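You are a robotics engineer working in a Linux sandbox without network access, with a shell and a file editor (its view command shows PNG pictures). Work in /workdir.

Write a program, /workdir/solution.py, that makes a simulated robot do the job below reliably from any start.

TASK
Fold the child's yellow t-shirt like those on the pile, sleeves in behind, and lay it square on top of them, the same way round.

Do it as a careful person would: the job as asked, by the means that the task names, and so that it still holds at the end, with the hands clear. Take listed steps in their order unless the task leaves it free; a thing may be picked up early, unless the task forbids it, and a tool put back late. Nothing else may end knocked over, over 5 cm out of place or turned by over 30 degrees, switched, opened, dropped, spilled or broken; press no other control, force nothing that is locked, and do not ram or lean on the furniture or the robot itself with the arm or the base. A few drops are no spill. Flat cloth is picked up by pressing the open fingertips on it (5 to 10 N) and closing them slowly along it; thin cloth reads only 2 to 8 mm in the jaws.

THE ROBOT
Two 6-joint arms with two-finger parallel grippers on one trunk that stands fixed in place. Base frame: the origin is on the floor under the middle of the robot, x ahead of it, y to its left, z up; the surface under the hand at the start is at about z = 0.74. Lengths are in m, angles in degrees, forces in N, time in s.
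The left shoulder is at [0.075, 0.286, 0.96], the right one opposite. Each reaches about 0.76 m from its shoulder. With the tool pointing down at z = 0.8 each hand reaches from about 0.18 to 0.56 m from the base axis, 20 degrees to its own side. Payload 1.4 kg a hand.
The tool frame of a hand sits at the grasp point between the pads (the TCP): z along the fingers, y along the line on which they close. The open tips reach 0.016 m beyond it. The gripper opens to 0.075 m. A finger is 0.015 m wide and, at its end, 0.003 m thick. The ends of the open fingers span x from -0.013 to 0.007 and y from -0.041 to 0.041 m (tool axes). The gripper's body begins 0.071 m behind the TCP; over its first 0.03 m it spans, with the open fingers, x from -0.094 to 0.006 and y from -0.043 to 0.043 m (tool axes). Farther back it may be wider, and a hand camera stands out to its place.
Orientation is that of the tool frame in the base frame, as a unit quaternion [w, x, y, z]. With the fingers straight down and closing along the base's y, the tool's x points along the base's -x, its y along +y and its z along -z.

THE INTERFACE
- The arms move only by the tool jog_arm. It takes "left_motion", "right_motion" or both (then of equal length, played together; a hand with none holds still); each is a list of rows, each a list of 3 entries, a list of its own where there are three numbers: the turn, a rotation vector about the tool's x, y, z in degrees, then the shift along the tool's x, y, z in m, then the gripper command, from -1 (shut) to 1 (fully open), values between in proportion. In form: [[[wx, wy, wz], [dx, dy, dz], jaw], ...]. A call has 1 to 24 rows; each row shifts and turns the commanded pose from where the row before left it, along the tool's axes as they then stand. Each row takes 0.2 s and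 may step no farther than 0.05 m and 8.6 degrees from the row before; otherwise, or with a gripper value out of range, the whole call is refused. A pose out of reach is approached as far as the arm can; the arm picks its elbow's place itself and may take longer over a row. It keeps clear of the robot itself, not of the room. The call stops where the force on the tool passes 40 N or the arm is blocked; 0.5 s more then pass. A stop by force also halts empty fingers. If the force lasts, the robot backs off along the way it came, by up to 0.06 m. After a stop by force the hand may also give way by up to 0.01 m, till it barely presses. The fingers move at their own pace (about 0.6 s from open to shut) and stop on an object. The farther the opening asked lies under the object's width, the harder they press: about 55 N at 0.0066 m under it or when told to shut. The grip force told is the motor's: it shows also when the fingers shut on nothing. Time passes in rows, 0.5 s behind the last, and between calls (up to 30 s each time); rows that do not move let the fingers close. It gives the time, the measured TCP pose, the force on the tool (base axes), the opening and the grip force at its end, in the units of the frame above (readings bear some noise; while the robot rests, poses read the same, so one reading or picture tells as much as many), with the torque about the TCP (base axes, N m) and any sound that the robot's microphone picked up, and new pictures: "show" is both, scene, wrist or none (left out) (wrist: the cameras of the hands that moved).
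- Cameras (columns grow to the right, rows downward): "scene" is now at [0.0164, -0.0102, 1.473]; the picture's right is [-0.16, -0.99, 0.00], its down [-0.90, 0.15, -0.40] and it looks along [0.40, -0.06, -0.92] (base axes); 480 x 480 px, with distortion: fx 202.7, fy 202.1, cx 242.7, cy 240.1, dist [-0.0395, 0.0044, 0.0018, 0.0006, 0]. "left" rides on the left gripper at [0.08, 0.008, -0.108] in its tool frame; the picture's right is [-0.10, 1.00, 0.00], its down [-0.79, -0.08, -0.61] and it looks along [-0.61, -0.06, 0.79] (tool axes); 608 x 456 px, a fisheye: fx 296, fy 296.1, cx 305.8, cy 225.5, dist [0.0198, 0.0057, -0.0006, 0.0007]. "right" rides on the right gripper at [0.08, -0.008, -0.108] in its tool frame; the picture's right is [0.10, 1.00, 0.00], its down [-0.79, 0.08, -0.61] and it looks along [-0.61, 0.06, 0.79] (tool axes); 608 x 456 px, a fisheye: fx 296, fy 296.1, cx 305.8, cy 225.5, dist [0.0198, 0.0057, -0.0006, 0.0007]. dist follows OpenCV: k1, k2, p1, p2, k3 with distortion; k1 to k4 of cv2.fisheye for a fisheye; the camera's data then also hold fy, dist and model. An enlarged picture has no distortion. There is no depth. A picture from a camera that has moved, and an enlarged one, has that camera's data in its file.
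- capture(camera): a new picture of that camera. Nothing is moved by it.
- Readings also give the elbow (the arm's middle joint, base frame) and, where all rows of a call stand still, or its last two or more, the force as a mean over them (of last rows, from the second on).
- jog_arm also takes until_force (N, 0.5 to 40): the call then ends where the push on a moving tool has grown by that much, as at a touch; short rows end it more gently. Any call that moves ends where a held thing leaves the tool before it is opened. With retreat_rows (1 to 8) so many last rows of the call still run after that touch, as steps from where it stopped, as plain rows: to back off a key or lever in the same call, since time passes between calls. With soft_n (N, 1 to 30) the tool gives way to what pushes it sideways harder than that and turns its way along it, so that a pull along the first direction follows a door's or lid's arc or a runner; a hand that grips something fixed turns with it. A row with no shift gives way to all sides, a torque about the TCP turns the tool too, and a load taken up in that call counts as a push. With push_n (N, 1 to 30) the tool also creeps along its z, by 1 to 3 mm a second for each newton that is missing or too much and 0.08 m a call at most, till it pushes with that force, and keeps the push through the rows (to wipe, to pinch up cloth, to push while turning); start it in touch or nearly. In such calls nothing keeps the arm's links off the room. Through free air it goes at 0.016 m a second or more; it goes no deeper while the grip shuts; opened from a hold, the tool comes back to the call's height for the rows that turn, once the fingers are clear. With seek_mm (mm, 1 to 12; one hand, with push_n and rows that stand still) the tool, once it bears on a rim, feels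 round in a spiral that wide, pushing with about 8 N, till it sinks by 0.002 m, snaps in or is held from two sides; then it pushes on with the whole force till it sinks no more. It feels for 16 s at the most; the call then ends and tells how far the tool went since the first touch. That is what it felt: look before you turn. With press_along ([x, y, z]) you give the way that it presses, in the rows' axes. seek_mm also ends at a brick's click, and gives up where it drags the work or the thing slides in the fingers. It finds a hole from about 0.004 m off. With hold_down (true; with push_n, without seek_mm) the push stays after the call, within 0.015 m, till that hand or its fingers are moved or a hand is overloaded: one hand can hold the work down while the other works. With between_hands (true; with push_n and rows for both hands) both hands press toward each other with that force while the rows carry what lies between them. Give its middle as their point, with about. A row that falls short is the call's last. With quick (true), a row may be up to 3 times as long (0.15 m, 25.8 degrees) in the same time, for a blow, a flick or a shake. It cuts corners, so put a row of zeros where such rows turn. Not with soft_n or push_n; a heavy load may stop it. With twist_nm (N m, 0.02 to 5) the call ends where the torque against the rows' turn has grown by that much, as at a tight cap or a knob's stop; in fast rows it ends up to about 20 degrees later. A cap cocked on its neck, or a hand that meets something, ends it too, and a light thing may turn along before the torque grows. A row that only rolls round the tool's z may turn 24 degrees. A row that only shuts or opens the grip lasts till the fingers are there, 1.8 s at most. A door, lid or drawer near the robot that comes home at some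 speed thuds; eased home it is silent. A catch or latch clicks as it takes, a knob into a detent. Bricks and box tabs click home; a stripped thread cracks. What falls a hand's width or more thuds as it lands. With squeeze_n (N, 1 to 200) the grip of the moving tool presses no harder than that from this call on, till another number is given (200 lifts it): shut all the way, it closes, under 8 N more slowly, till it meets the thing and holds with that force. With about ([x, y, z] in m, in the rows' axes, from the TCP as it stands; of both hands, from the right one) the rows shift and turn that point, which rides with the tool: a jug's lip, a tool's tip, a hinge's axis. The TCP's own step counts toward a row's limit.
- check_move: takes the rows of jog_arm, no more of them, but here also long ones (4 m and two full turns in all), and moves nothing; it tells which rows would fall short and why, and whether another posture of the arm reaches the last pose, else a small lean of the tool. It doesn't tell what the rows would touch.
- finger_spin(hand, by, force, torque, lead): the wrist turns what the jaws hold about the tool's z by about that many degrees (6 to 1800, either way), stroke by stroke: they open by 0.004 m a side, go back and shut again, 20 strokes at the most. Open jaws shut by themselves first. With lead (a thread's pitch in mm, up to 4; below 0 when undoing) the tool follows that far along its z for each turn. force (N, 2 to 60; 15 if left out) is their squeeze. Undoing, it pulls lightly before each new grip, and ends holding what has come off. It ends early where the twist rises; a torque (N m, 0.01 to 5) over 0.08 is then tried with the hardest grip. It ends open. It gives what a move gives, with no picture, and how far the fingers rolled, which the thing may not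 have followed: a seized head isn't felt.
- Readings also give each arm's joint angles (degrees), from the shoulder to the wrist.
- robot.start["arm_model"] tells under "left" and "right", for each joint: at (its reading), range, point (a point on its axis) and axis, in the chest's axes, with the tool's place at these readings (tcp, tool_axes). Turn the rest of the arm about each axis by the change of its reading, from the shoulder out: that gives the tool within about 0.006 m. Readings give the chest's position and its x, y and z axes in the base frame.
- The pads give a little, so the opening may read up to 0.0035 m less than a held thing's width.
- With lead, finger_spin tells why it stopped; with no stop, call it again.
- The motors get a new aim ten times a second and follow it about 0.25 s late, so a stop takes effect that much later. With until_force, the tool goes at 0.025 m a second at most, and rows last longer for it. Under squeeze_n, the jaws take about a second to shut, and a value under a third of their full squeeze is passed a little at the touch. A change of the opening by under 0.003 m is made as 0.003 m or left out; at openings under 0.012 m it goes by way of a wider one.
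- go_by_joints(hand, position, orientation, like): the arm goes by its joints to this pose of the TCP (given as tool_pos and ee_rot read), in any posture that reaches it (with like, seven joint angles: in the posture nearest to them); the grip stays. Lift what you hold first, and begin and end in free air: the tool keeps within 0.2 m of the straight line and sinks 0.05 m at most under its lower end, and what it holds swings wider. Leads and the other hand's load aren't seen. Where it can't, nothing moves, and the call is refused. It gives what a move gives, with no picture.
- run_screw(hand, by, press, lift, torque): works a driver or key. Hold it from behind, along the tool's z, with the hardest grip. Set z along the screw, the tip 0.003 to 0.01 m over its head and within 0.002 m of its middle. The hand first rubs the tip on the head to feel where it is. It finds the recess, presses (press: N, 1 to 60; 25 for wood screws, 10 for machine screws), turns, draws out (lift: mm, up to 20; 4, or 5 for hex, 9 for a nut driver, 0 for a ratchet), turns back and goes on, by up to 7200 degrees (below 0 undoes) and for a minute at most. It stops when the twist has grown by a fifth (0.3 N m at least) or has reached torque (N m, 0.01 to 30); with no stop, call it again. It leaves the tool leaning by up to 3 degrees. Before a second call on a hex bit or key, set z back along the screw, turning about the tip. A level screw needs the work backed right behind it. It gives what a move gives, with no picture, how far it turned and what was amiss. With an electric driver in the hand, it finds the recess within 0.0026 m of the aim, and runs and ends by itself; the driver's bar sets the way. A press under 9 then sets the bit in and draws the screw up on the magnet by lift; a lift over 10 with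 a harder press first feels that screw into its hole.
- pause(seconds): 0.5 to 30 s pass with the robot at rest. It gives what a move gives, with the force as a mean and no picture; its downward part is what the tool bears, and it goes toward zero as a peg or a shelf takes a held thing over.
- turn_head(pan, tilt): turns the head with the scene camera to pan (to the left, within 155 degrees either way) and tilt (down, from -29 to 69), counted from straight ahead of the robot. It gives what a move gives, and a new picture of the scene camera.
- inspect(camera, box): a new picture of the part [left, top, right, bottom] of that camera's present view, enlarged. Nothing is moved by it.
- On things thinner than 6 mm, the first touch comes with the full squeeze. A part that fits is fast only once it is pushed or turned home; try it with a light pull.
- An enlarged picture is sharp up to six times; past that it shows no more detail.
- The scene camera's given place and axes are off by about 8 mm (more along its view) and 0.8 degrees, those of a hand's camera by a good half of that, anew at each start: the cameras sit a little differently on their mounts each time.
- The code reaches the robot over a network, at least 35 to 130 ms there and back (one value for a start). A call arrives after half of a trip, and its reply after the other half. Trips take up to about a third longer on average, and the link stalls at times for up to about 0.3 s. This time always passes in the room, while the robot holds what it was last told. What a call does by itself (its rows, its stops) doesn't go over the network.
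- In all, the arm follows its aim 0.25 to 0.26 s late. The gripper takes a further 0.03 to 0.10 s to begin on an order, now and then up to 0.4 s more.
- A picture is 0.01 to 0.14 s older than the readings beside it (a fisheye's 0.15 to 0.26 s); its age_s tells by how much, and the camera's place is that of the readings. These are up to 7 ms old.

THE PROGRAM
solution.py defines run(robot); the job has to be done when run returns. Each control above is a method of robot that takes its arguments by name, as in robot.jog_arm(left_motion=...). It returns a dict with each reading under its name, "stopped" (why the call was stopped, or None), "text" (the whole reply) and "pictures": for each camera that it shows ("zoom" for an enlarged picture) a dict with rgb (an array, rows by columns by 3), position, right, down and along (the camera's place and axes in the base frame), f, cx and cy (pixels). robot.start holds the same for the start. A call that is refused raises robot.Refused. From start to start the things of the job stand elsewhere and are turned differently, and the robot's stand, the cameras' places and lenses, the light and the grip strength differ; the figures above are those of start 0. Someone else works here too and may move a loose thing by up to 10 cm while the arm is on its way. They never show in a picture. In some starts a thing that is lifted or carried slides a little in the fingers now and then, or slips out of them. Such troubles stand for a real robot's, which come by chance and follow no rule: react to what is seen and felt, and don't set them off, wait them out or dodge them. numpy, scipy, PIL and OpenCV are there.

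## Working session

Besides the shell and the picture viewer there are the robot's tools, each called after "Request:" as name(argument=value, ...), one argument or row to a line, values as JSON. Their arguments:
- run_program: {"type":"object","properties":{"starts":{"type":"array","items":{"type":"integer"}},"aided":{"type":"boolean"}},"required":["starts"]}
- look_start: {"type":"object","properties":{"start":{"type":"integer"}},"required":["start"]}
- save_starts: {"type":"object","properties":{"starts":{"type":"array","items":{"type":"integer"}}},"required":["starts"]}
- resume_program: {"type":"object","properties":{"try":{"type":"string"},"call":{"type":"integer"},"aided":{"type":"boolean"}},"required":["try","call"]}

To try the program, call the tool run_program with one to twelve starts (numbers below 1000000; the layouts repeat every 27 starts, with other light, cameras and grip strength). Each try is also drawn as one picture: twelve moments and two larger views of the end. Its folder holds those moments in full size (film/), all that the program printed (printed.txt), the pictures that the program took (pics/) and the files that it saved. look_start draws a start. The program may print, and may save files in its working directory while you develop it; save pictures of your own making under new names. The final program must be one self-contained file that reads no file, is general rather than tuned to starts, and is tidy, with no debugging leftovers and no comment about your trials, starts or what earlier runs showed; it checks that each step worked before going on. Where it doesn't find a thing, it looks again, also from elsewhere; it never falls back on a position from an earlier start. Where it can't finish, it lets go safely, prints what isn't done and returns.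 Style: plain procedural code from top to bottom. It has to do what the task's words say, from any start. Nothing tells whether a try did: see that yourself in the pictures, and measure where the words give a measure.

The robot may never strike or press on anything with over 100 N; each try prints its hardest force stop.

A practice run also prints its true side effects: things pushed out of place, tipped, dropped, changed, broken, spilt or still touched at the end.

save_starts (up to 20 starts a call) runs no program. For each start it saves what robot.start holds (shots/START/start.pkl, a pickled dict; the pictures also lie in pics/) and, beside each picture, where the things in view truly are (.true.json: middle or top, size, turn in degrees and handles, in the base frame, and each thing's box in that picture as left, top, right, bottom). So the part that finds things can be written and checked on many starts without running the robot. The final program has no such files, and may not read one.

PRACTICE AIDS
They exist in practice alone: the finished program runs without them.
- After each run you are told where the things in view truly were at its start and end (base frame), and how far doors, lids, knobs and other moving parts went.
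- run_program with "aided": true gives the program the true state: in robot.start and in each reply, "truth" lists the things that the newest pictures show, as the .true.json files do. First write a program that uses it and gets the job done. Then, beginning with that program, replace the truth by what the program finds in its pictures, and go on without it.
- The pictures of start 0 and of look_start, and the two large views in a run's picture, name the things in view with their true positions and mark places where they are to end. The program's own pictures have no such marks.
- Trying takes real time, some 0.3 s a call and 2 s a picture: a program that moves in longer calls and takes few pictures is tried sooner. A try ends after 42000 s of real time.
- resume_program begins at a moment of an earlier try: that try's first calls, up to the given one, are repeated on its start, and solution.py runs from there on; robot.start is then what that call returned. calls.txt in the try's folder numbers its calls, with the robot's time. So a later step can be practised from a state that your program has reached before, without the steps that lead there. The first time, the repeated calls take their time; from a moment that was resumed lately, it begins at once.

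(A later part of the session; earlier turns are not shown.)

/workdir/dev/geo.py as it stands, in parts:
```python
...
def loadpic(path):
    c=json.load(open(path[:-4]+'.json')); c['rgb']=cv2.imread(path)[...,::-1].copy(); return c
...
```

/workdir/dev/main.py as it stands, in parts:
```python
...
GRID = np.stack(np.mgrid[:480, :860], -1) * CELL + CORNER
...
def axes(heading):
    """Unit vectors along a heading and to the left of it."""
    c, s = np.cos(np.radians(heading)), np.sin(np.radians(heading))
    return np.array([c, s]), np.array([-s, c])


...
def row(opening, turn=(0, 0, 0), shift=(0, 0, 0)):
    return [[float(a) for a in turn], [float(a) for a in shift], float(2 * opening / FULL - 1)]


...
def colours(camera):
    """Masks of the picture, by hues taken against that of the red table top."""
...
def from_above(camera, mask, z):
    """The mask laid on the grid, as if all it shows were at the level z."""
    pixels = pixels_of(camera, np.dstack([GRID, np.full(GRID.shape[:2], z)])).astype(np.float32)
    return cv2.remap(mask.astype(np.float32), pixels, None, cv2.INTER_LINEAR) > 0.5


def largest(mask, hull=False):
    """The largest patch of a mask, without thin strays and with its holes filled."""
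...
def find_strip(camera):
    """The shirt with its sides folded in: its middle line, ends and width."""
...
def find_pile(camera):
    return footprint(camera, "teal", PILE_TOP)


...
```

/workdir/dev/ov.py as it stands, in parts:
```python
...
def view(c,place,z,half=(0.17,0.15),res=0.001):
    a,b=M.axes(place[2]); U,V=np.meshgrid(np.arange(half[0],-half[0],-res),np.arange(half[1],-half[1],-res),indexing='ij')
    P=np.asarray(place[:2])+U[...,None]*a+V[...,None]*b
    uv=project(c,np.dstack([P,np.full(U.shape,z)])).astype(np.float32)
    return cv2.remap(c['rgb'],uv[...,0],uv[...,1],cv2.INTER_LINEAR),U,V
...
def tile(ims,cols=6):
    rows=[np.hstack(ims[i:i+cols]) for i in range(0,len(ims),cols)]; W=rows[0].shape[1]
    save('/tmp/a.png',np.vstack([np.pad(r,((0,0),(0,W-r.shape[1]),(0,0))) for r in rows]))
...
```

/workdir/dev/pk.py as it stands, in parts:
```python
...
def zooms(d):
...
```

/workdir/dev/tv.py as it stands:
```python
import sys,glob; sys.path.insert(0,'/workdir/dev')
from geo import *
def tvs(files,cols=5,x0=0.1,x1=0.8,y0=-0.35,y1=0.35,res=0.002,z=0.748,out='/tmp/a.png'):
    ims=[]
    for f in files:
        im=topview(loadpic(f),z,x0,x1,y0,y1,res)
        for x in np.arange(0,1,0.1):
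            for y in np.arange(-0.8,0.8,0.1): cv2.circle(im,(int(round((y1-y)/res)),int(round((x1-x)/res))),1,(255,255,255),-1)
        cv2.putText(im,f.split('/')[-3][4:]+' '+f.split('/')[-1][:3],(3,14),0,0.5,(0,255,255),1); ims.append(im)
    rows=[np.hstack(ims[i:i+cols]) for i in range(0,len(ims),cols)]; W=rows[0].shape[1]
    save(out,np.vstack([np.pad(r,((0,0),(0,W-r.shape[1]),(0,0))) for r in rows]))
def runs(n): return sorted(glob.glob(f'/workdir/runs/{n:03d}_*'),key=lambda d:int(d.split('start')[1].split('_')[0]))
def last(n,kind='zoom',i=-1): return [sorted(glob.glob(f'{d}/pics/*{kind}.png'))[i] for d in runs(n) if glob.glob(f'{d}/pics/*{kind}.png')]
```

```bash
cd /workdir; cp dev/main.py dev/main_042.py; cat dev/pk.py dev/ov.py; python3 dev/ov.py 042; ls runs/042_start406/pics | tail -30; grep -h PEEK runs/042_start406/log.txt
```

```text
import sys,re; sys.path.insert(0,'/workdir/dev')
from tv import *
def zooms(d):
    L=[l for l in open(d+'/log.txt').read().split('\n') if l.startswith('#')]
    Z=sorted(glob.glob(d+'/pics/*zoom.png')); out=[]; k=0; seen=[]
    for l in L:
        if ' inspect ' in l:
            if k<len(Z): out.append((Z[k],l,list(seen)))
            k+=1; seen=[]
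        else: seen.append(l)
    return out
if __name__=='__main__':
    n=int(sys.argv[1]); fs=[]
    for d in runs(n):
        z=zooms(d)
        for i,(f,l,seen) in enumerate(z):
            if any('carry_cloth<fold_onto_pile' in s for s in seen): fs.append(f)
    print(fs)
    tvs(fs,4,0.2,0.56,-0.32,0.16,0.001,0.79)
import sys,re; sys.path.insert(0,'/workdir/dev')
from pk import *
import main as M
def view(c,place,z,half=(0.17,0.15),res=0.001):
    a,b=M.axes(place[2]); U,V=np.meshgrid(np.arange(half[0],-half[0],-res),np.arange(half[1],-half[1],-res),indexing='ij')
    P=np.asarray(place[:2])+U[...,None]*a+V[...,None]*b
    uv=project(c,np.dstack([P,np.full(U.shape,z)])).astype(np.float32)
    return cv2.remap(c['rgb'],uv[...,0],uv[...,1],cv2.INTER_LINEAR),U,V
def box(im,half=(0.17,0.15),res=0.001):
    for L,W,col in((0.1145,0.0945,(0,255,255)),(0.1395,0.1195,(255,255,255))):
        p=lambda u,v:(int((half[1]-v)/res),int((half[0]-u)/res))
        m=np.zeros(im.shape[:2],np.uint8); cv2.rectangle(m,p(L,W),p(-L,-W),1,1); m[::2,::2]=0; im[m>0]=col
def stats(im,U,V):
    try: return stats0(im,U,V)
    except Exception: return 'n/a'
def stats0(im,U,V):
    m=M.colours({'rgb':im}); y=M.largest(m['yellow']); u,v=U[y],V[y]
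    band=lambda u0:np.percentile(v[abs(u-u0)<0.008],[99.5,0.5])*1000
    ub=lambda v0:u[abs(v-v0)<0.008].min()*1000
    ap=M.largest(M.largest(y,hull=True)&m['red'])
    return f"u {u.min()*1000:.0f}..{u.max()*1000:.0f} v {v.max()*1000:.0f}..{v.min()*1000:.0f} L {np.ptp(u)*1000:.0f} W {np.ptp(v)*1000:.0f} fold l/r {ub(0.06):.0f} {ub(-0.06):.0f} sides@fold {band(-0.08).round()} @sh {band(0.06).round()} apple v {V[ap].mean()*1000:.0f}"
def tile(ims,cols=6):
    rows=[np.hstack(ims[i:i+cols]) for i in range(0,len(ims),cols)]; W=rows[0].shape[1]
    save('/tmp/a.png',np.vstack([np.pad(r,((0,0),(0,W-r.shape[1]),(0,0))) for r in rows]))
if __name__=='__main__':
  ims=[]
  for n in map(int,sys.argv[1:]):
    for d in runs(n):
        z=zooms(d); k=[i for i,(f,l,seen) in enumerate(z) if any('carry_cloth<fold_onto_pile' in s for s in seen)]
        if not k: continue
        k=k[0]; before=[a for a in z[:k] if 'look_at_pile' in a[1]][-1]; pile=M.find_pile(loadpic(before[0])); strip=M.find_strip(loadpic(z[k-1][0]))
        im,U,V=view(loadpic(z[k][0]),pile['place'],0.795); a,b=M.axes(pile['place'][2]); s=strip['hem']-pile['place'][:2]
        print(d[-3:],f"strip hd {strip['heading']-pile['place'][2]:+.0f} hem u {s@a*1000:.0f} v {s@b*1000:+.0f} |",stats(im,U,V))
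        box(im); cv2.putText(im,d.split('start')[1],(3,14),0,0.5,(0,255,255),1); ims.append(im)
  tile(ims)
406 strip hd -4 hem u 181 v -11 | n/a
408 strip hd +3 hem u 197 v +2 | n/a
410 strip hd -4 hem u 186 v -9 | n/a
412 strip hd +4 hem u 200 v +2 | n/a
416 strip hd +6 hem u 183 v +14 | n/a
417 strip hd +4 hem u 174 v +6 | n/a
419 strip hd -5 hem u 175 v -10 | n/a
421 strip hd -1 hem u 184 v -12 | n/a
423 strip hd -2 hem u 185 v +4 | n/a
425 strip hd -1 hem u 183 v +2 | n/a
428 strip hd -3 hem u 184 v -14 | n/a
431 strip hd +4 hem u 184 v +1 | n/a
114_right.json
114_right.png
119_zoom.json
119_zoom.png
120_right.json
120_right.png
123_zoom.json
123_zoom.png
124_right.json
124_right.png
126_zoom.json
126_zoom.png
127_right.json
127_right.png
129_zoom.json
129_zoom.png
130_right.json
130_right.png
132_zoom.json
132_zoom.png
133_right.json
133_right.png
135_zoom.json
135_zoom.png
136_right.json
136_right.png
142_zoom.json
142_zoom.png
143_zoom.json
143_zoom.png
PEEK 0.17 0.489 [0.392 0.229] [ 0.374 -0.26 ] 0.0725 [0.434 0.069 0.83 ] [0.336 0.077 0.83 ]
PEEK 0.25 0.489 [0.392 0.229] [ 0.374 -0.26 ] 0.0725 [ 0.432 -0.008  0.848] [0.345 0.002 0.843]
PEEK 0.319 0.489 [0.392 0.229] [ 0.374 -0.26 ] 0.0725 [ 0.428 -0.084  0.854] [ 0.344 -0.062  0.843]
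PEEK 0.389 0.489 [0.392 0.229] [ 0.374 -0.26 ] 0.0725 [ 0.424 -0.149  0.854] [ 0.344 -0.138  0.844]
PEEK 0.454 0.489 [0.392 0.229] [ 0.374 -0.26 ] 0.0593 [ 0.445 -0.216  0.851] [ 0.324 -0.21   0.83 ]
PEEK 0.489 0.489 [0.392 0.229] [ 0.374 -0.26 ] 0.0579 [ 0.436 -0.254  0.844] [ 0.316 -0.249  0.809]
```

View /tmp/a.png

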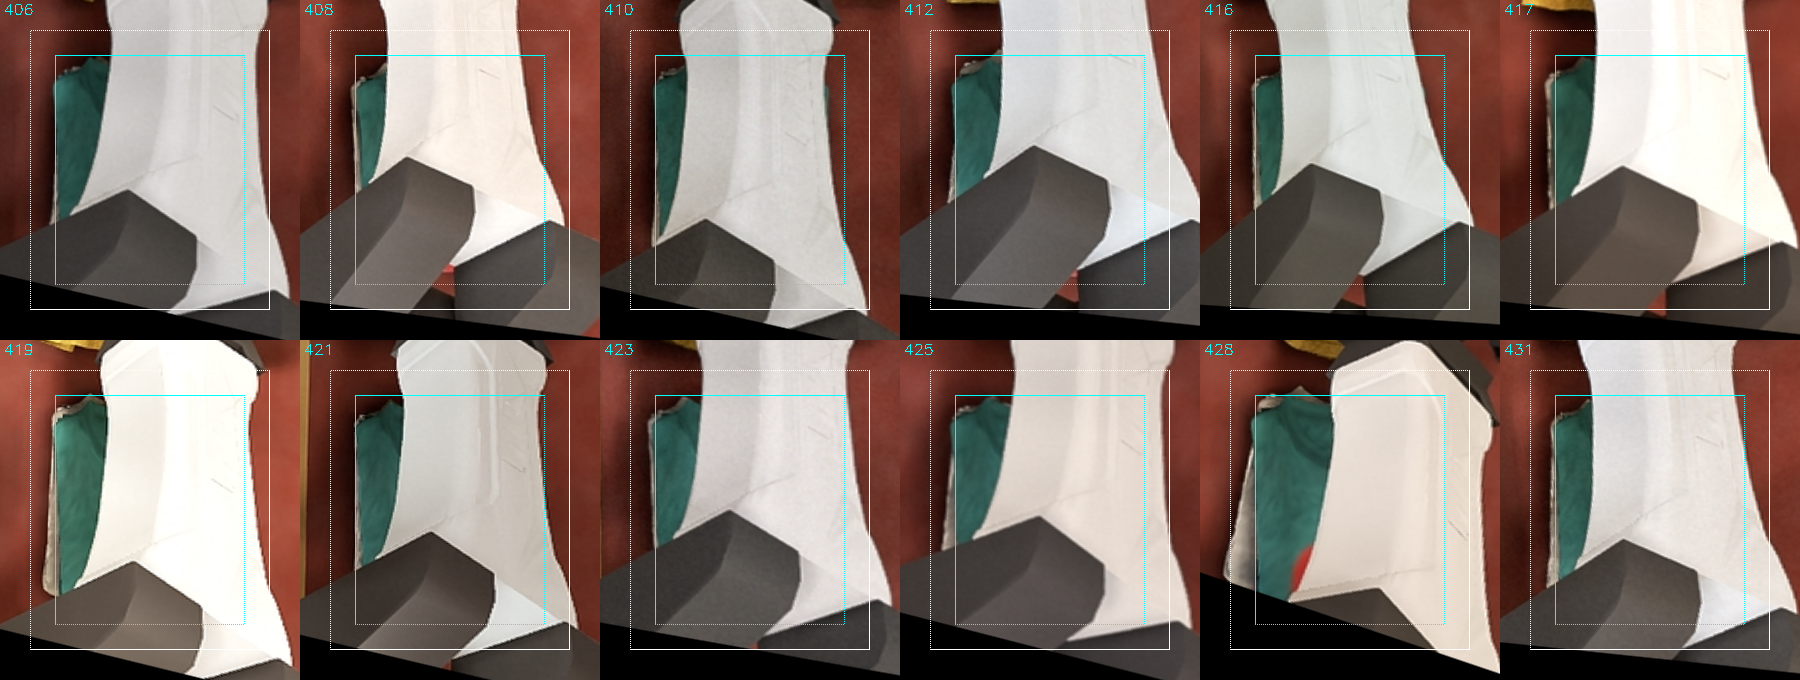

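```bash
cd /workdir; python3 - <<'E'
s=open('dev/ov.py').read()
s=s.replace("k=[i for i,(f,l,seen) in enumerate(z) if any('carry_cloth<fold_onto_pile' in s for s in seen)]","k=[i for i,(f,l,seen) in enumerate(z) if 'packet_offset' in l or ('search<fold_onto_pile' in l)]")
s=s.replace("strip=M.find_strip(loadpic(z[k-1][0]))","strip=M.find_strip(loadpic([a for a in z[:k] if 'look_at_strip' in a[1]][-1][0]))")
open('dev/ov.py','w').write(s)
E
python3 dev/ov.py 042; cp /tmp/a.png /tmp/b.png
cat > dev/peek.py <<'E'
import sys; sys.path.insert(0,'/workdir/dev')
from ov import *
ims=[]
for d in runs(int(sys.argv[1])):
    if d[-3:] not in sys.argv[2:]: continue
    z=zooms(d); k=[i for i,(f,l,seen) in enumerate(z) if 'peek' in l]
    before=[a for a in z[:k[0]] if 'look_at_pile' in a[1]][-1]; pile=M.find_pile(loadpic(before[0]))
    pl=pile['place'].copy(); pl[:2]+=0.25*M.axes(pl[2])[0]
    for i in [k[0]-1]+k+[k[-1]+1]:
        im,U,V=view(loadpic(z[i][0]),pl,0.765,(0.4,0.16),0.0015); im[:,im.shape[1]//2][::3]=(0,255,255); cv2.putText(im,d[-3:],(3,14),0,0.5,(0,255,255),1); ims.append(im)
tile(ims,8)
E
python3 dev/peek.py 042 406 408
```

```text
406 strip hd -4 hem u 181 v -11 | u -114..131 v 98..-113 L 245 W 211 fold l/r -106 -112 sides@fold [ 88. -90.] @sh [  97. -112.] apple v -8
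408 strip hd +3 hem u 197 v +2 | u -120..124 v 129..-82 L 244 W 211 fold l/r -120 -75 sides@fold [ 84. -76.] @sh [119. -53.] apple v -9
410 strip hd -4 hem u 186 v -9 | u -122..110 v 87..-105 L 232 W 192 fold l/r -111 -71 sides@fold [ 71. -90.] @sh [  85. -104.] apple v -24
412 strip hd +4 hem u 200 v +2 | u -114..122 v 83..-108 L 236 W 191 fold l/r -104 -114 sides@fold [ 72. -91.] @sh [  80. -107.] apple v -15
416 strip hd +6 hem u 183 v +14 | u -111..120 v 107..-88 L 231 W 195 fold l/r -110 -90 sides@fold [ 73. -88.] @sh [101. -78.] apple v -16
417 strip hd +4 hem u 174 v +6 | u -131..106 v 77..-105 L 237 W 182 fold l/r -124 -71 sides@fold [ 68. -97.] @sh [  75. -104.] apple v -22
419 strip hd -5 hem u 175 v -10 | u -122..113 v 118..-104 L 235 W 222 fold l/r -122 -109 sides@fold [ 85. -89.] @sh [ 115. -103.] apple v -9
421 strip hd -1 hem u 184 v -12 | u -112..118 v 115..-93 L 230 W 208 fold l/r -112 -56 sides@fold [ 81. -88.] @sh [113. -90.] apple v -22
423 strip hd -2 hem u 185 v +4 | u -123..110 v 82..-108 L 233 W 190 fold l/r -107 -121 sides@fold [  72. -102.] @sh [  53. -104.] apple v -17
425 strip hd -1 hem u 183 v +2 | u -120..116 v 112..-94 L 236 W 206 fold l/r -120 -118 sides@fold [ 87. -93.] @sh [111. -91.] apple v -5
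428 strip hd -3 hem u 184 v -14 | u -135..118 v 81..-120 L 253 W 201 fold l/r -107 -129 sides@fold [  80. -104.] @sh [  71. -111.] apple v -6
431 strip hd +4 hem u 184 v +1 | u -122..113 v 107..-94 L 235 W 201 fold l/r -122 -113 sides@fold [ 83. -94.] @sh [106. -83.] apple v -13
```

View /tmp/b.png

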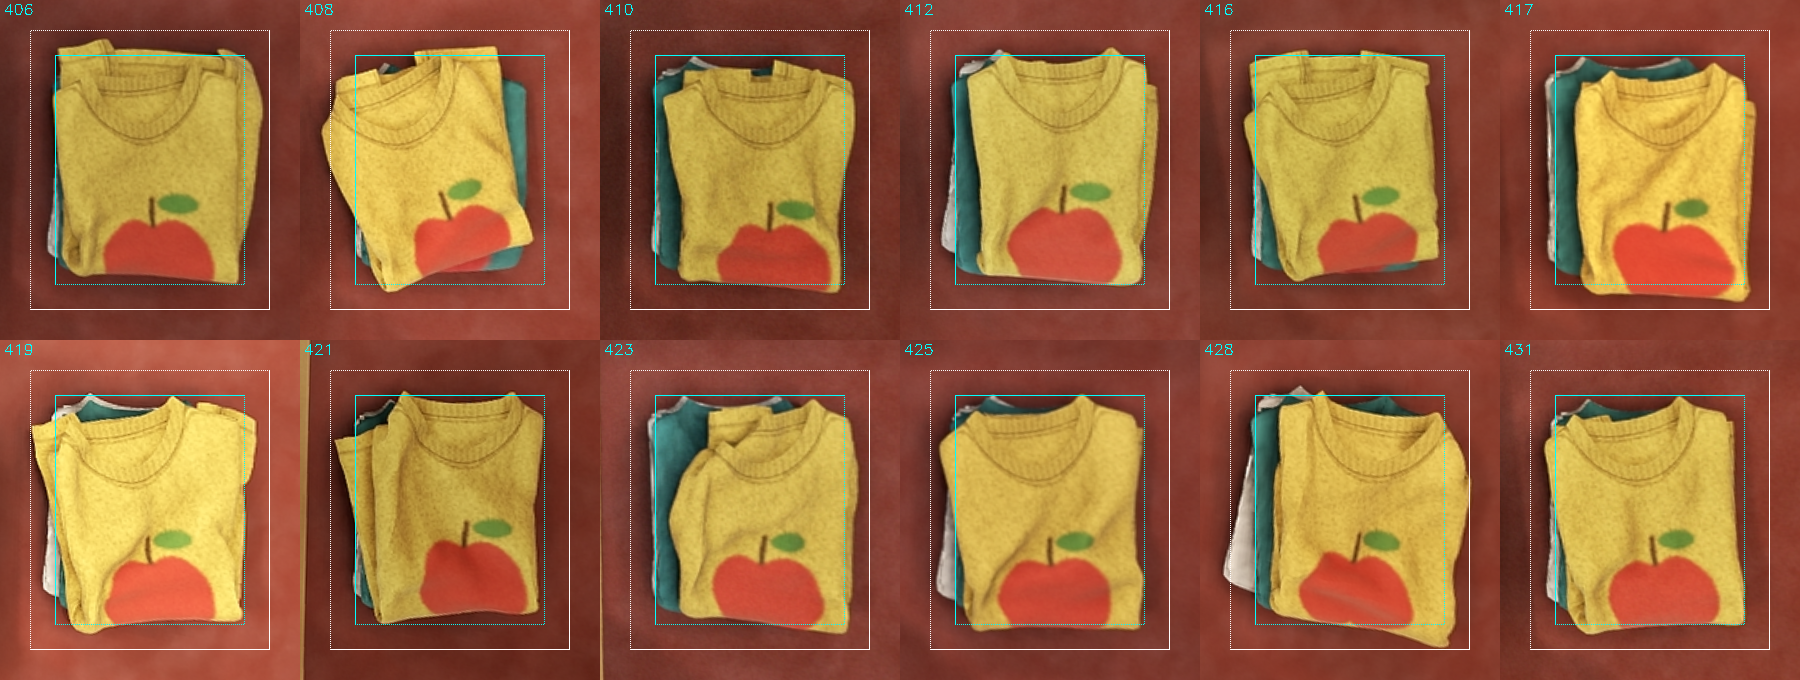

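View /tmp/a.png

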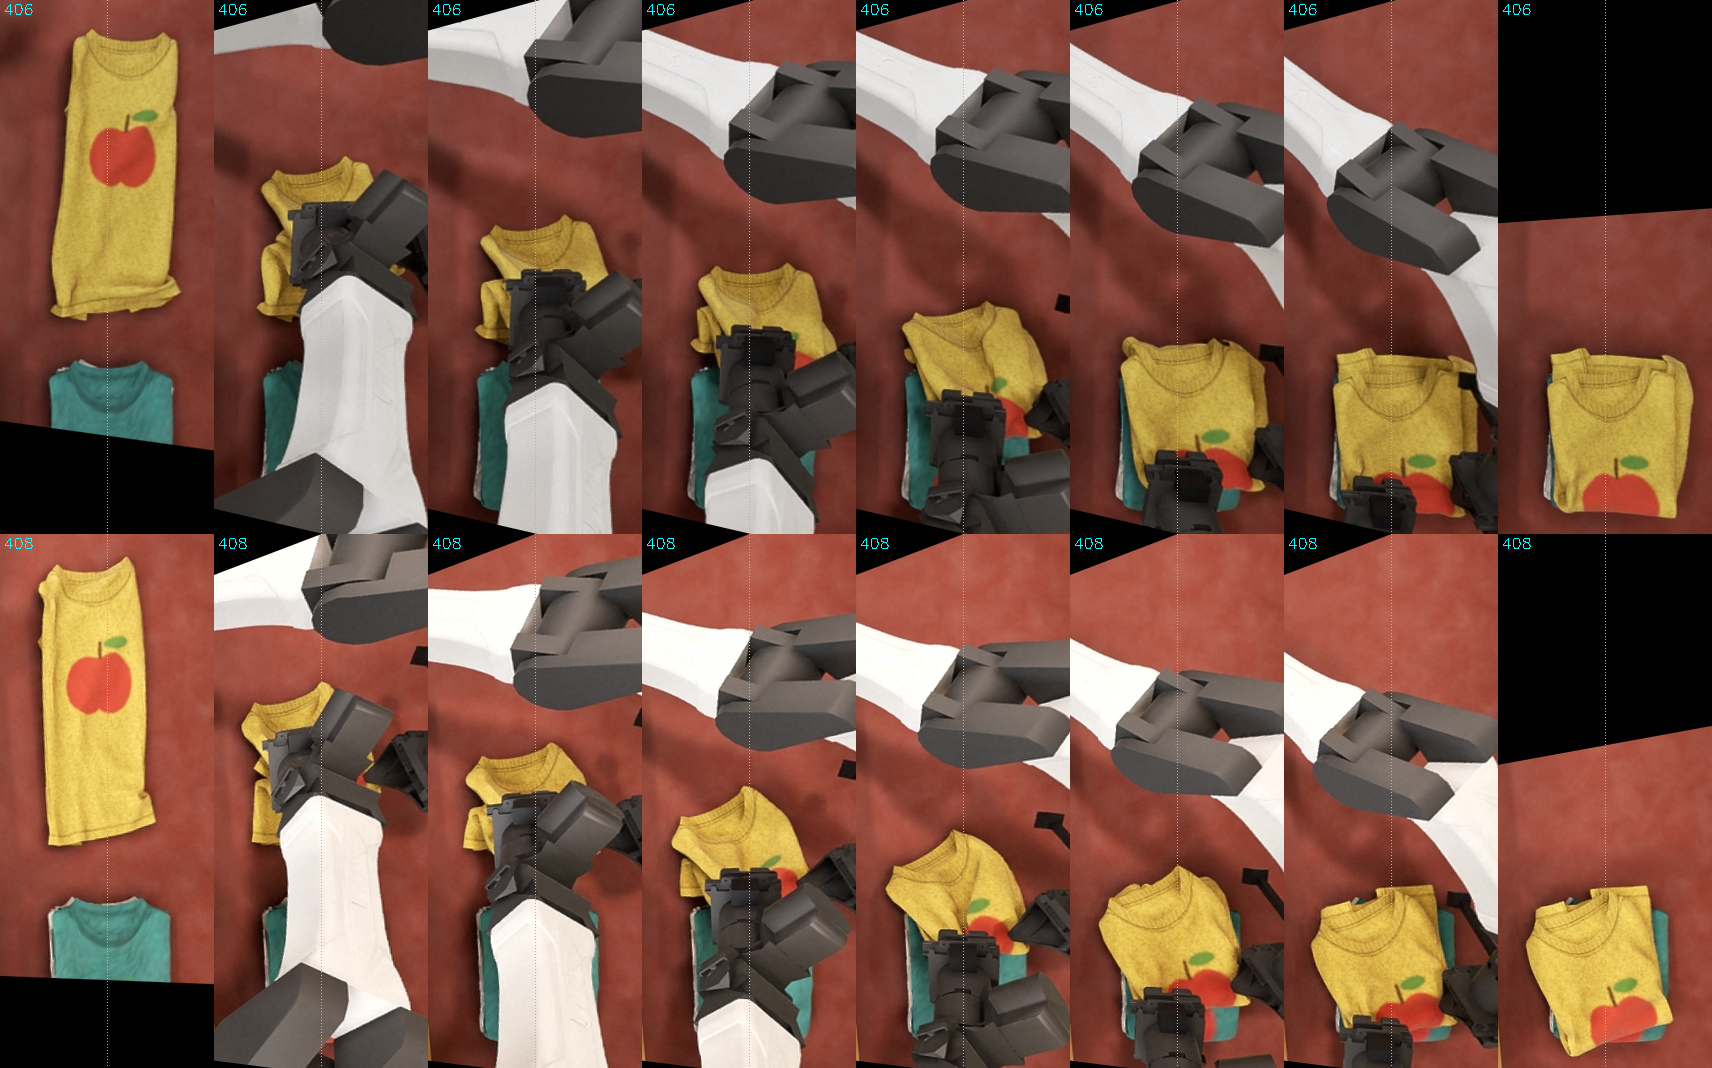

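```bash
cd /workdir; cat > dev/peek2.py <<'E'
import sys; sys.path.insert(0,'/workdir/dev')
from ov import *
ims=[]
for d in runs(int(sys.argv[1])):
    if d[-3:] not in sys.argv[2:]: continue
    z=zooms(d); k=[i for i,(f,l,seen) in enumerate(z) if 'peek' in l]
    before=[a for a in z[:k[0]] if 'look_at_pile' in a[1]][-1]; pile=M.find_pile(loadpic(before[0]))
    pl=pile['place'].copy(); pl[:2]+=0.04*M.axes(pl[2])[0]
    for i in k[-3:]+[k[-1]+1]:
        im,U,V=view(loadpic(z[i][0]),pl,0.795,(0.2,0.16),0.0014); 
        p=lambda u,v:(int((0.16-v)/0.0014),int((0.2+0.04-u)/0.0014))
        cv2.rectangle(im,p(.1145,.0945),p(-.1145,-.0945),(0,255,255),1)
        cv2.putText(im,d[-3:],(3,14),0,0.5,(0,255,255),1); ims.append(im)
tile(ims,8)
E
python3 dev/peek2.py 042 406 408 410 412 416 417 419 421 423 425 428 431
```

```text
(no output)
```

View /tmp/a.png

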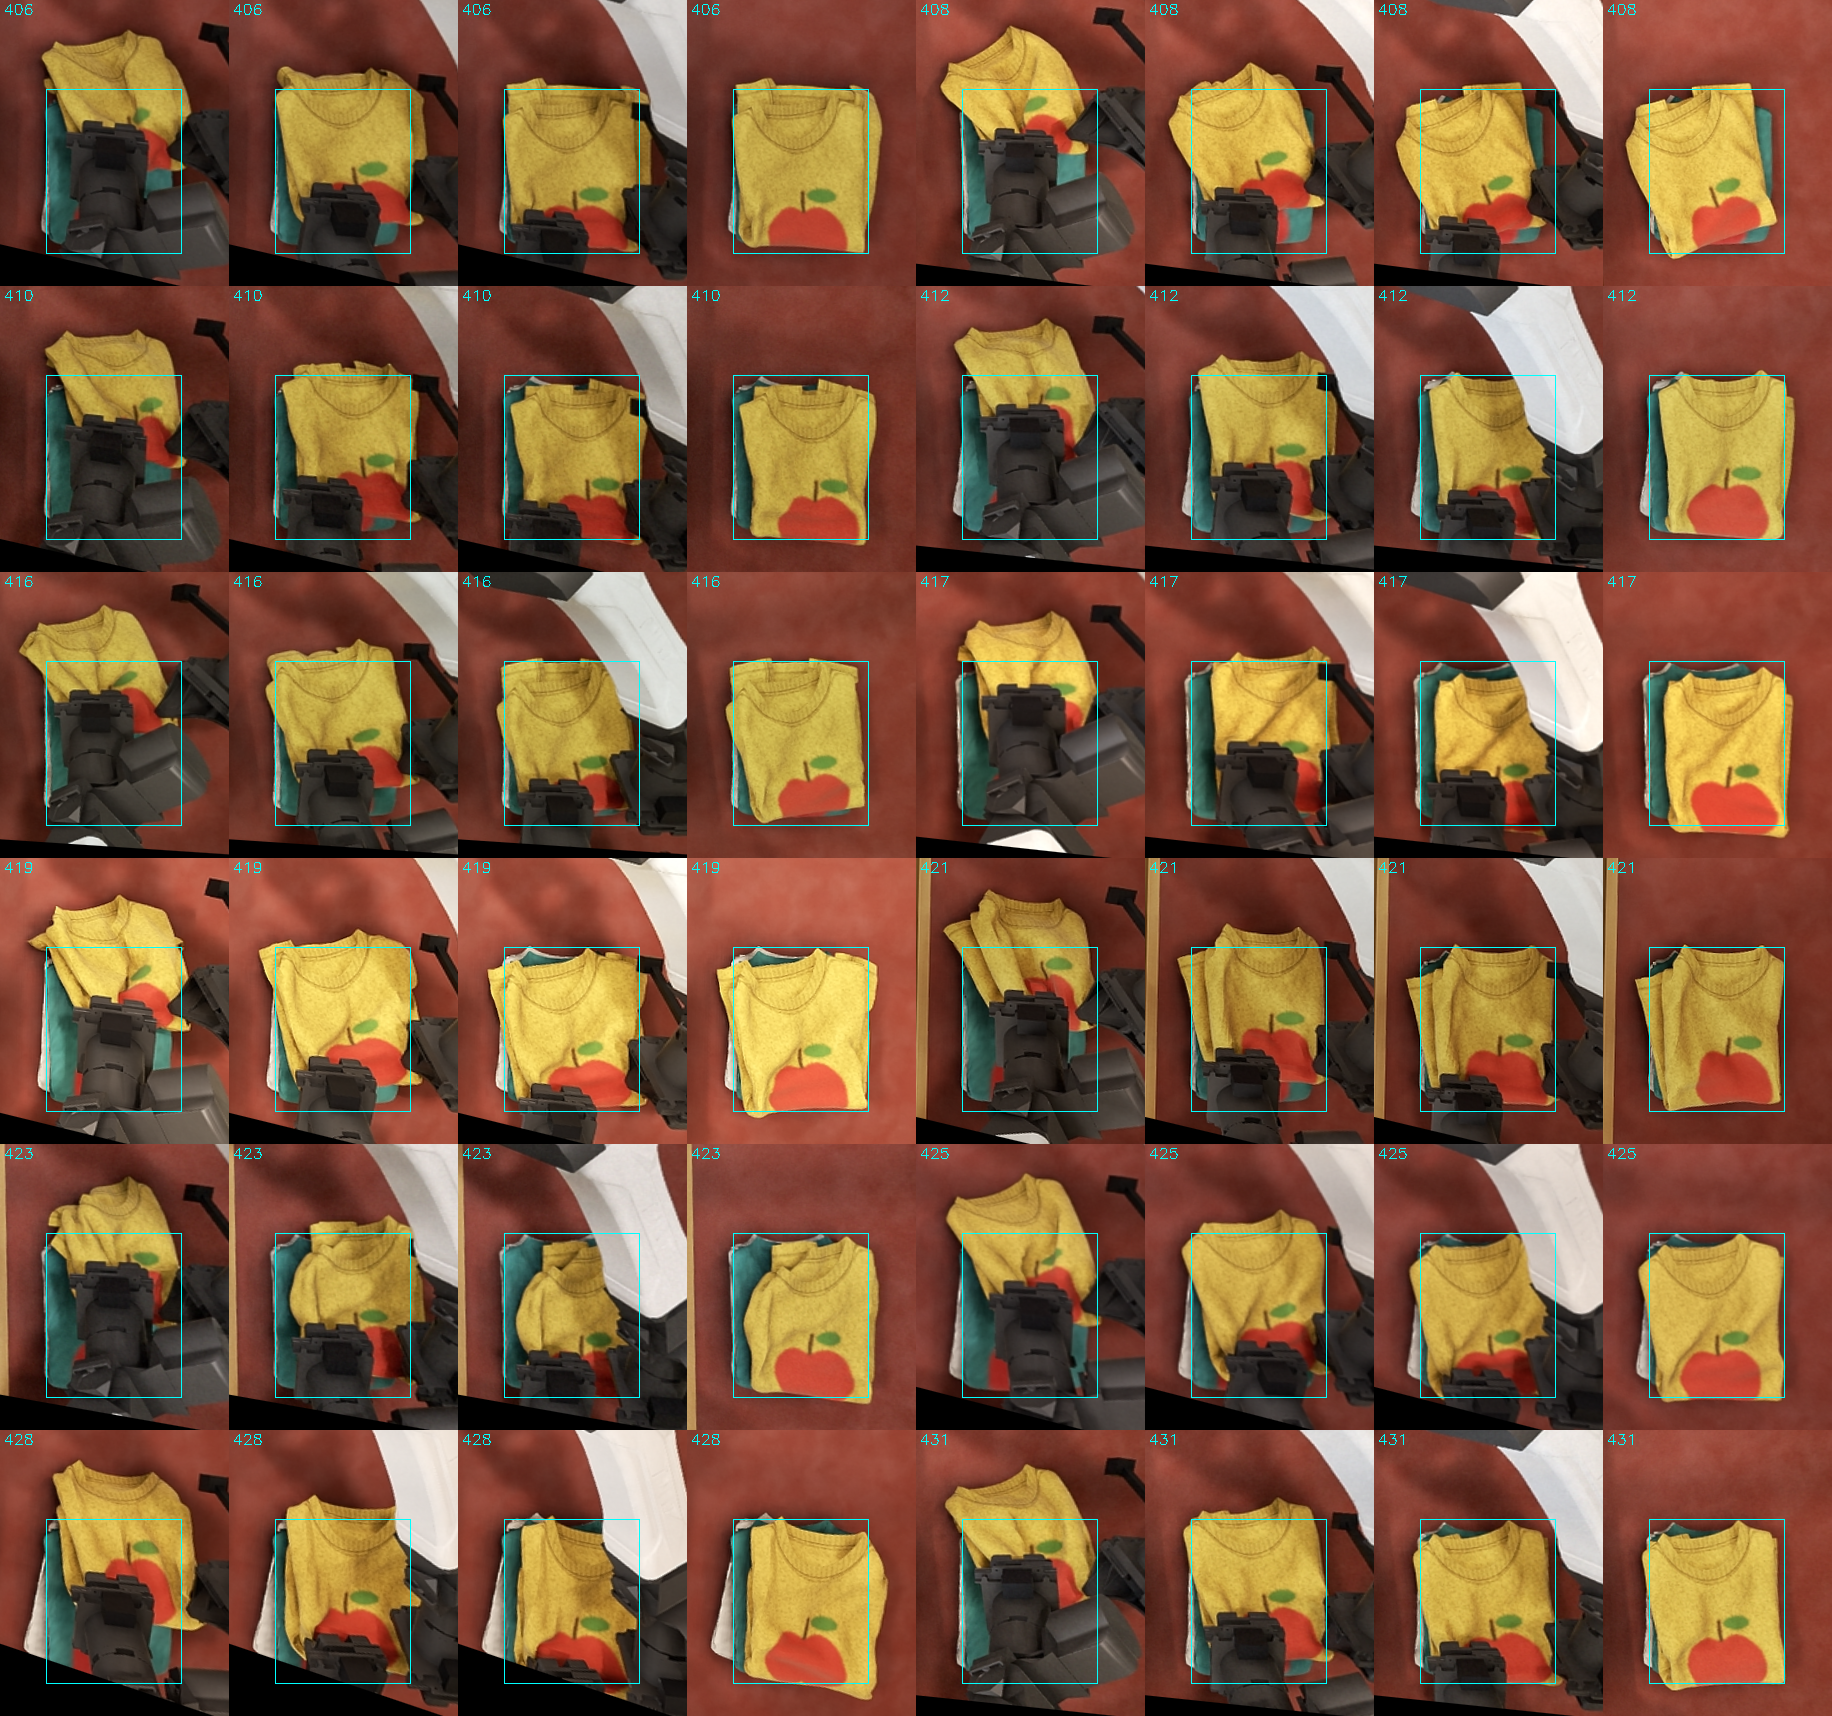

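```bash
cd /workdir; for s in 406 408 410 412 416 417 419 421 423 425 428 431; do echo "== $s"; grep -h "hand_error" runs/042_start$s/log.txt | tail -4 | cut -c16-140 | sed 's/array//g'; grep -B2 "PEEK" runs/042_start$s/log.txt | tail -3 | cut -c1-130; done
```

```text
== 406
d_error<hand_error<take t=None real=1618
 ('left', 'ok', (([  8., -12., -25.]), ([-1.3,  5.9, -1. ]), ([0.85, 0.  ])))
d_error<hand_error<take t=None real=1620
 ('right', 'ok', (([ -1., -40.,  -7.]), ([-3.2,  3.1, -3.4]), ([0.97, 0.  ])))
     l p=[ 0.435 -0.24   0.852] e=[-5. -2.  2.] rot=[-0.  1. -1.] F=[-4.4, 4.0, -0.6] w=3.0
     r p=[ 0.313 -0.258  0.822] e=[-7. -1. -1.] rot=[-0.  2.  0.] F=[1.1, 0.8, 1.9] w=3.2
PEEK 0.489 0.489 [0.392 0.229] [ 0.374 -0.26 ] 0.0579 [ 0.436 -0.254  0.844] [ 0.316 -0.249  0.809]
== 408
nd_error<hand_error<take t=None real=2175
 ('left', 'ok', (([-15.,  -7.,  -9.]), ([-1.5, -0.8,  4.5]), ([0.82, 0.  ])))
nd_error<hand_error<take t=None real=2178
 ('right', 'ok', (([  2., -35.,  -5.]), ([-1.3,  3.2, -0.4]), ([0.89, 0.  ])))
     l p=[ 0.417 -0.235  0.844] e=[-5.  1. -1.] rot=[ 0.  1. -1.] F=[-4.5, 3.0, -0.1] w=3.2
     r p=[ 0.3   -0.264  0.826] e=[ 2. -1.  3.] rot=[-0. -0. -0.] F=[1.0, 1.1, 0.6] w=2.8
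PEEK 0.498 0.498 [0.391 0.257] [ 0.362 -0.24 ] 0.0568 [ 0.417 -0.249  0.836] [ 0.305 -0.254  0.813]
== 410
d_error<hand_error<take t=None real=1799
 ('left', 'ok', (([ 12.,   1., -11.]), ([ 0.3,  1.4, -1.7]), ([0.8, 0. ])))
d_error<hand_error<take t=None real=1802
 ('right', 'ok', (([14., -0., -5.]), ([ 1.2,  0.2, -0. ]), ([0.97, 0.  ])))
     l p=[ 0.431 -0.246  0.85 ] e=[-6. -1. -2.] rot=[ 1.  2. -1.] F=[-4.5, 4.1, -0.1] w=3.6
     r p=[ 0.305 -0.263  0.824] e=[ 3. -0.  1.] rot=[-0. -0.  0.] F=[2.3, 0.4, 1.3] w=3.1
PEEK 0.492 0.492 [0.404 0.242] [ 0.382 -0.249] 0.0534 [ 0.432 -0.26   0.843] [ 0.307 -0.253  0.811]
== 412
nd_error<hand_error<take t=None real=2104
 ('left', 'ok', (([ 4., 24., -7.]), ([-3.3,  0.9,  4.4]), ([0.84, 0.  ])))
nd_error<hand_error<take t=None real=2107
 ('right', 'ok', (([ 12., -25., -11.]), ([-6.1,  1.1, -0.5]), ([0.87, 0.  ])))
     l p=[ 0.416 -0.281  0.845] e=[-5.  1. -6.] rot=[ 1.  2. -0.] F=[-4.0, 3.4, 0.5] w=3.2
     r p=[ 0.307 -0.251  0.825] e=[ 3. -0.  2.] rot=[-0. -0.  0.] F=[0.9, -0.1, 1.0] w=3.2
PEEK 0.516 0.516 [0.405 0.258] [ 0.371 -0.257] 0.0544 [ 0.418 -0.295  0.838] [ 0.311 -0.242  0.812]
== 416
d_error<hand_error<take t=None real=1883
 ('left', 'ok', (([-12.,  -4., -12.]), ([-0.5,  4.7,  0.8]), ([0.87, 0.  ])))
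d_error<hand_error<take t=None real=1888
 ('right', 'ok', (([-12., -42.,   1.]), ([1.4, 1.3, 1.1]), ([0.96, 0.  ])))
     l p=[ 0.424 -0.257  0.841] e=[-5. -3. -3.] rot=[-0.  2. -0.] F=[-4.6, 3.2, 0.8] w=3.2
     r p=[ 0.3   -0.251  0.825] e=[ 4. -1.  2.] rot=[-0. -1.  1.] F=[1.3, 1.1, 0.4] w=3.2
PEEK 0.484 0.484 [0.388 0.238] [ 0.359 -0.245] 0.056 [ 0.425 -0.271  0.833] [ 0.304 -0.242  0.812]
== 417
nd_error<hand_error<take t=None real=2466
 ('left', 'ok', (([4., 9., 4.]), ([0.1, 3.2, 4. ]), ([0.77, 0.  ])))
nd_error<hand_error<take t=None real=2469
 ('right', 'ok', (([  8., -48., -12.]), ([-5. ,  0.5,  0.4]), ([0.98, 0.  ])))
     l p=[ 0.437 -0.255  0.843] e=[ 0. -1. -1.] rot=[0. 1. 0.] F=[-1.5, -0.5, 1.2] w=3.4
     r p=[ 0.32  -0.231  0.821] e=[-5. -0. -1.] rot=[0. 1. 0.] F=[2.6, 0.4, -0.9] w=3.1
PEEK 0.493 0.493 [0.404 0.241] [ 0.379 -0.251] 0.0533 [ 0.439 -0.269  0.835] [ 0.324 -0.222  0.809]
== 419
d_error<hand_error<take t=None real=2012
 ('left', 'ok', (([11., -1., -4.]), ([-1.2, -1.5, -0.5]), ([0.75, 0.  ])))
d_error<hand_error<take t=None real=2014
 ('right', 'ok', (([ -3., -19.,  -2.]), ([-1.7,  0.6, -2.9]), ([1., 0.])))
     l p=[ 0.438 -0.215  0.844] e=[-6.  1. -2.] rot=[ 1.  1. -0.] F=[-4.3, 2.6, 0.3] w=3.5
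     r p=[ 0.318 -0.263  0.825] e=[5. 0. 2.] rot=[ 0. -1.  0.] F=[1.9, 1.0, 0.5] w=3.2
PEEK 0.479 0.479 [0.4   0.233] [ 0.384 -0.245] 0.0574 [ 0.438 -0.229  0.836] [ 0.321 -0.253  0.812]
== 421
d_error<hand_error<take t=None real=1930
 ('left', 'ok', (([-5.,  3., -3.]), ([ 0.7, -3.8,  0.1]), ([0.69, 0.  ])))
d_error<hand_error<take t=None real=1934
 ('right', 'ok', (([ 11., -15.,  -5.]), ([-5.7,  4.4, -0.7]), ([0.88, 0.  ])))
     l p=[ 0.447 -0.222  0.851] e=[-1.  3. -2.] rot=[ 1.  0. -0.] F=[-1.6, 2.6, -1.2] w=2.9
     r p=[ 0.325 -0.262  0.824] e=[ 1. -1.  1.] rot=[-0.  0. -0.] F=[0.6, -0.4, 1.4] w=3.2
PEEK 0.485 0.485 [0.391 0.247] [ 0.387 -0.238] 0.0562 [ 0.447 -0.236  0.844] [ 0.329 -0.252  0.811]
== 423
d_error<hand_error<take t=None real=1826
 ('left', 'ok', (([ 19.,  12., -12.]), ([-1.5,  3.2, -2.3]), ([0.79, 0.  ])))
d_error<hand_error<take t=None real=1829
 ('right', 'ok', (([ 15., -45.,  -4.]), ([-1.7,  1.4,  0.3]), ([0.97, 0.  ])))
     l p=[ 0.442 -0.265  0.847] e=[-5. -1. -3.] rot=[ 0.  2. -0.] F=[-4.9, 3.7, 0.6] w=3.3
     r p=[ 0.324 -0.256  0.824] e=[ 4. -0.  1.] rot=[-0. -0. -0.] F=[0.9, 0.3, 1.1] w=3.7
PEEK 0.493 0.493 [0.408 0.23 ] [ 0.388 -0.263] 0.0534 [ 0.445 -0.279  0.84 ] [ 0.328 -0.247  0.811]
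== 425
nd_error<hand_error<take t=None real=1802
 ('left', 'ok', (([16., -2., -2.]), ([ 1.6, -0.2, -2.8]), ([0.72, 0.  ])))
nd_error<hand_error<take t=None real=1804
 ('right', 'ok', (([ 27., -59.,  -9.]), ([-6.7,  2. ,  0.6]), ([0.95, 0.  ])))
     l p=[ 0.461 -0.255  0.85 ] e=[-5. -2. -4.] rot=[ 0.  2. -1.] F=[-5.5, 3.7, 0.8] w=3.2
     r p=[ 0.351 -0.28   0.822] e=[ 1. -1. -1.] rot=[ 0. -0.  0.] F=[2.0, 0.9, 1.7] w=3.6
PEEK 0.494 0.494 [0.413 0.222] [ 0.429 -0.272] 0.0598 [ 0.464 -0.27   0.843] [ 0.352 -0.27   0.809]
== 428
d_error<hand_error<take t=None real=2054
 ('left', 'ok', (([20.,  7.,  1.]), ([ 0.7, -2.2,  1. ]), ([0.76, 0.  ])))
d_error<hand_error<take t=None real=2056
 ('right', 'ok', (([ 16., -43., -10.]), ([-8.8,  0.9, -1.5]), ([0.77, 0.  ])))
     l p=[ 0.475 -0.277  0.865] e=[ -9.  -0. -10.] rot=[ 2.  2. -2.] F=[-5.5, 0.8, -2.0] w=2.9
     r p=[ 0.35  -0.306  0.826] e=[10. -0.  2.] rot=[-0. -3.  1.] F=[2.6, 0.4, 1.9] w=2.9
PEEK 0.483 0.483 [0.406 0.18 ] [ 0.436 -0.302] 0.0595 [ 0.48  -0.291  0.86 ] [ 0.351 -0.296  0.813]
== 431
nd_error<hand_error<take t=None real=1974
 ('left', 'ok', (([-5.,  3., -5.]), ([ 0.7, -4.2, -1.1]), ([0.85, 0.  ])))
nd_error<hand_error<take t=None real=1977
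 ('right', 'ok', (([  5., -26.,   0.]), ([-2.8, -0.6,  2. ]), ([0.92, 0.  ])))
     l p=[ 0.433 -0.229  0.848] e=[-3. -0. -2.] rot=[ 0.  1. -0.] F=[-0.9, 0.3, 0.1] w=3.0
     r p=[ 0.301 -0.248  0.824] e=[ 2. -2.  1.] rot=[-0. -0.  0.] F=[1.4, 0.4, 1.9] w=3.5
PEEK 0.495 0.495 [0.399 0.246] [ 0.365 -0.248] 0.0625 [ 0.433 -0.244  0.841] [ 0.305 -0.239  0.811]
```

```bash
cd /workdir; cat > dev/peek3.py <<'E'
import sys; sys.path.insert(0,'/workdir/dev')
from ov import *
np.set_printoptions(precision=2,suppress=True,linewidth=200)
R=[]
for n in map(int,sys.argv[1:]):
  for d in runs(n):
    z=zooms(d); k=[i for i,(f,l,seen) in enumerate(z) if 'peek' in l]
    before=[a for a in z[:k[0]] if 'look_at_pile' in a[1]][-1]; pile=M.find_pile(loadpic(before[0])); row=[]
    for i,h in zip(k[1:]+[k[-1]+1],(0.76,0.77,0.785,0.795,0.795,0.795)):
        c=loadpic(z[i][0]); P=M.GRID[M.largest(M.from_above(c,M.colours(c)['yellow'],h))]
        u,v=np.array(M.axes(pile['place'][2]))@(P-pile['place'][:2]).T*1000
        e=np.percentile(u,99.5); b=(u>e-70)&(u<e-25); lo,hi=np.percentile(v[b],[1,99]); 
        t=u>e-30
        row+=[e,(lo+hi)/2,hi-lo,v[t].mean()]
    R.append(row); print(d[-3:],' | '.join(f"{row[j]:.0f} {row[j+1]:+3.0f} {row[j+2]:.0f} {row[j+3]:+3.0f}" for j in range(0,len(row),4)))
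R=np.array(R); print(R.mean(0).round()); print(R.std(0).round())
for j in range(0,20,4): print(j//4,'corr',np.corrcoef(R[:,j+1],R[:,-3])[0,1].round(2),np.polyfit(R[:,j+1],R[:,-3],1),'end',np.corrcoef(R[:,j],R[:,-4])[0,1].round(2))
E
python3 dev/peek3.py 042
```

```text
406 322 -13 178 -21 | 248 -13 177 -11 | 190  -1 190  -0 | 141  -8 200  +3 | 124  -4 198  +2 | 124  -7 204  +4
408 334 +12 171  -0 | 266 +23 170  +3 | 198 +25 172 +10 | 145 +29 175 +14 | 122 +32 167  +8 | 120 +33 166  +7
410 307 -25 172 -18 | 243  -3 173  -4 | 173  -1 176  +4 | 131 -11 186  -5 | 104  -9 184 -10 | 103 -10 184 -13
412 365 +14 168 -11 | 267 +11 170  +4 | 188 +12 170 +10 | 141 -11 186  -6 | 112 +14 131 +20 | 115 -13 185 -12
416 310 +23 166  +6 | 255 +28 172  +6 | 188 +33 182 +17 | 138 +15 178 +10 | 116 +17 165 +24 | 116 +12 176 +12
417 329 +12 154  -2 | 259  +7 162  +3 | 179  +7 174  -0 | 127 -18 172 -20 | 93  +9 134 +12 | 99 -14 176 -17
419 293 -27 178 -24 | 237 -11 178 -17 | 180  +7 200  -3 | 131  +7 208  +5 | 107  +8 212  -4 | 105  +6 216  -8
421 317 -28 164  -8 | 256 -15 160  +3 | 188 +14 194 +11 | 140 +12 197  -5 | 113 +11 200  -9 | 113 +10 200 -12
423 321 -13 142 -34 | 259  -3 144 -26 | 187  +4 162 -14 | 133 -21 164 -25 | 103  +9 106  +3 | 104 -22 164 -27
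425 335  +5 177 -10 | 270 +19 176 -10 | 192 +19 182  -5 | 139  +8 192  -2 | 107 +25 166 +12 | 106  +8 198  -4
428 315 -34 168 -14 | 267  +2 180  +0 | 188 -15 180 +11 | 140  -0 158 +10 | 112  +9 126 +22 | 109 -20 182  +1
431 334 +24 173  -5 | 263 +25 175  -4 | 186 +20 182  -1 | 137 +12 183  +0 | 105 +11 183  -2 | 104 +11 185  -3
[323.  -4. 168. -12. 258.   6. 170.  -4. 186.  10. 180.   3. 137.   1. 183.  -2. 110.  11. 164.   6. 110.  -1. 186.  -6.]
[17. 20. 10. 11. 10. 15. 10.  9.  6. 12. 10.  8.  5. 15. 14. 11.  8. 11. 32. 11.  7. 16. 15. 11.]
0 corr 0.38 [0.29 0.64] end 0.19
1 corr 0.45 [ 0.48 -3.44] end 0.05
2 corr 0.77 [  0.96 -10.54] end 0.7
3 corr 0.92 [ 0.99 -1.79] end 0.84
4 corr 0.63 [  0.92 -10.62] end 0.97
```

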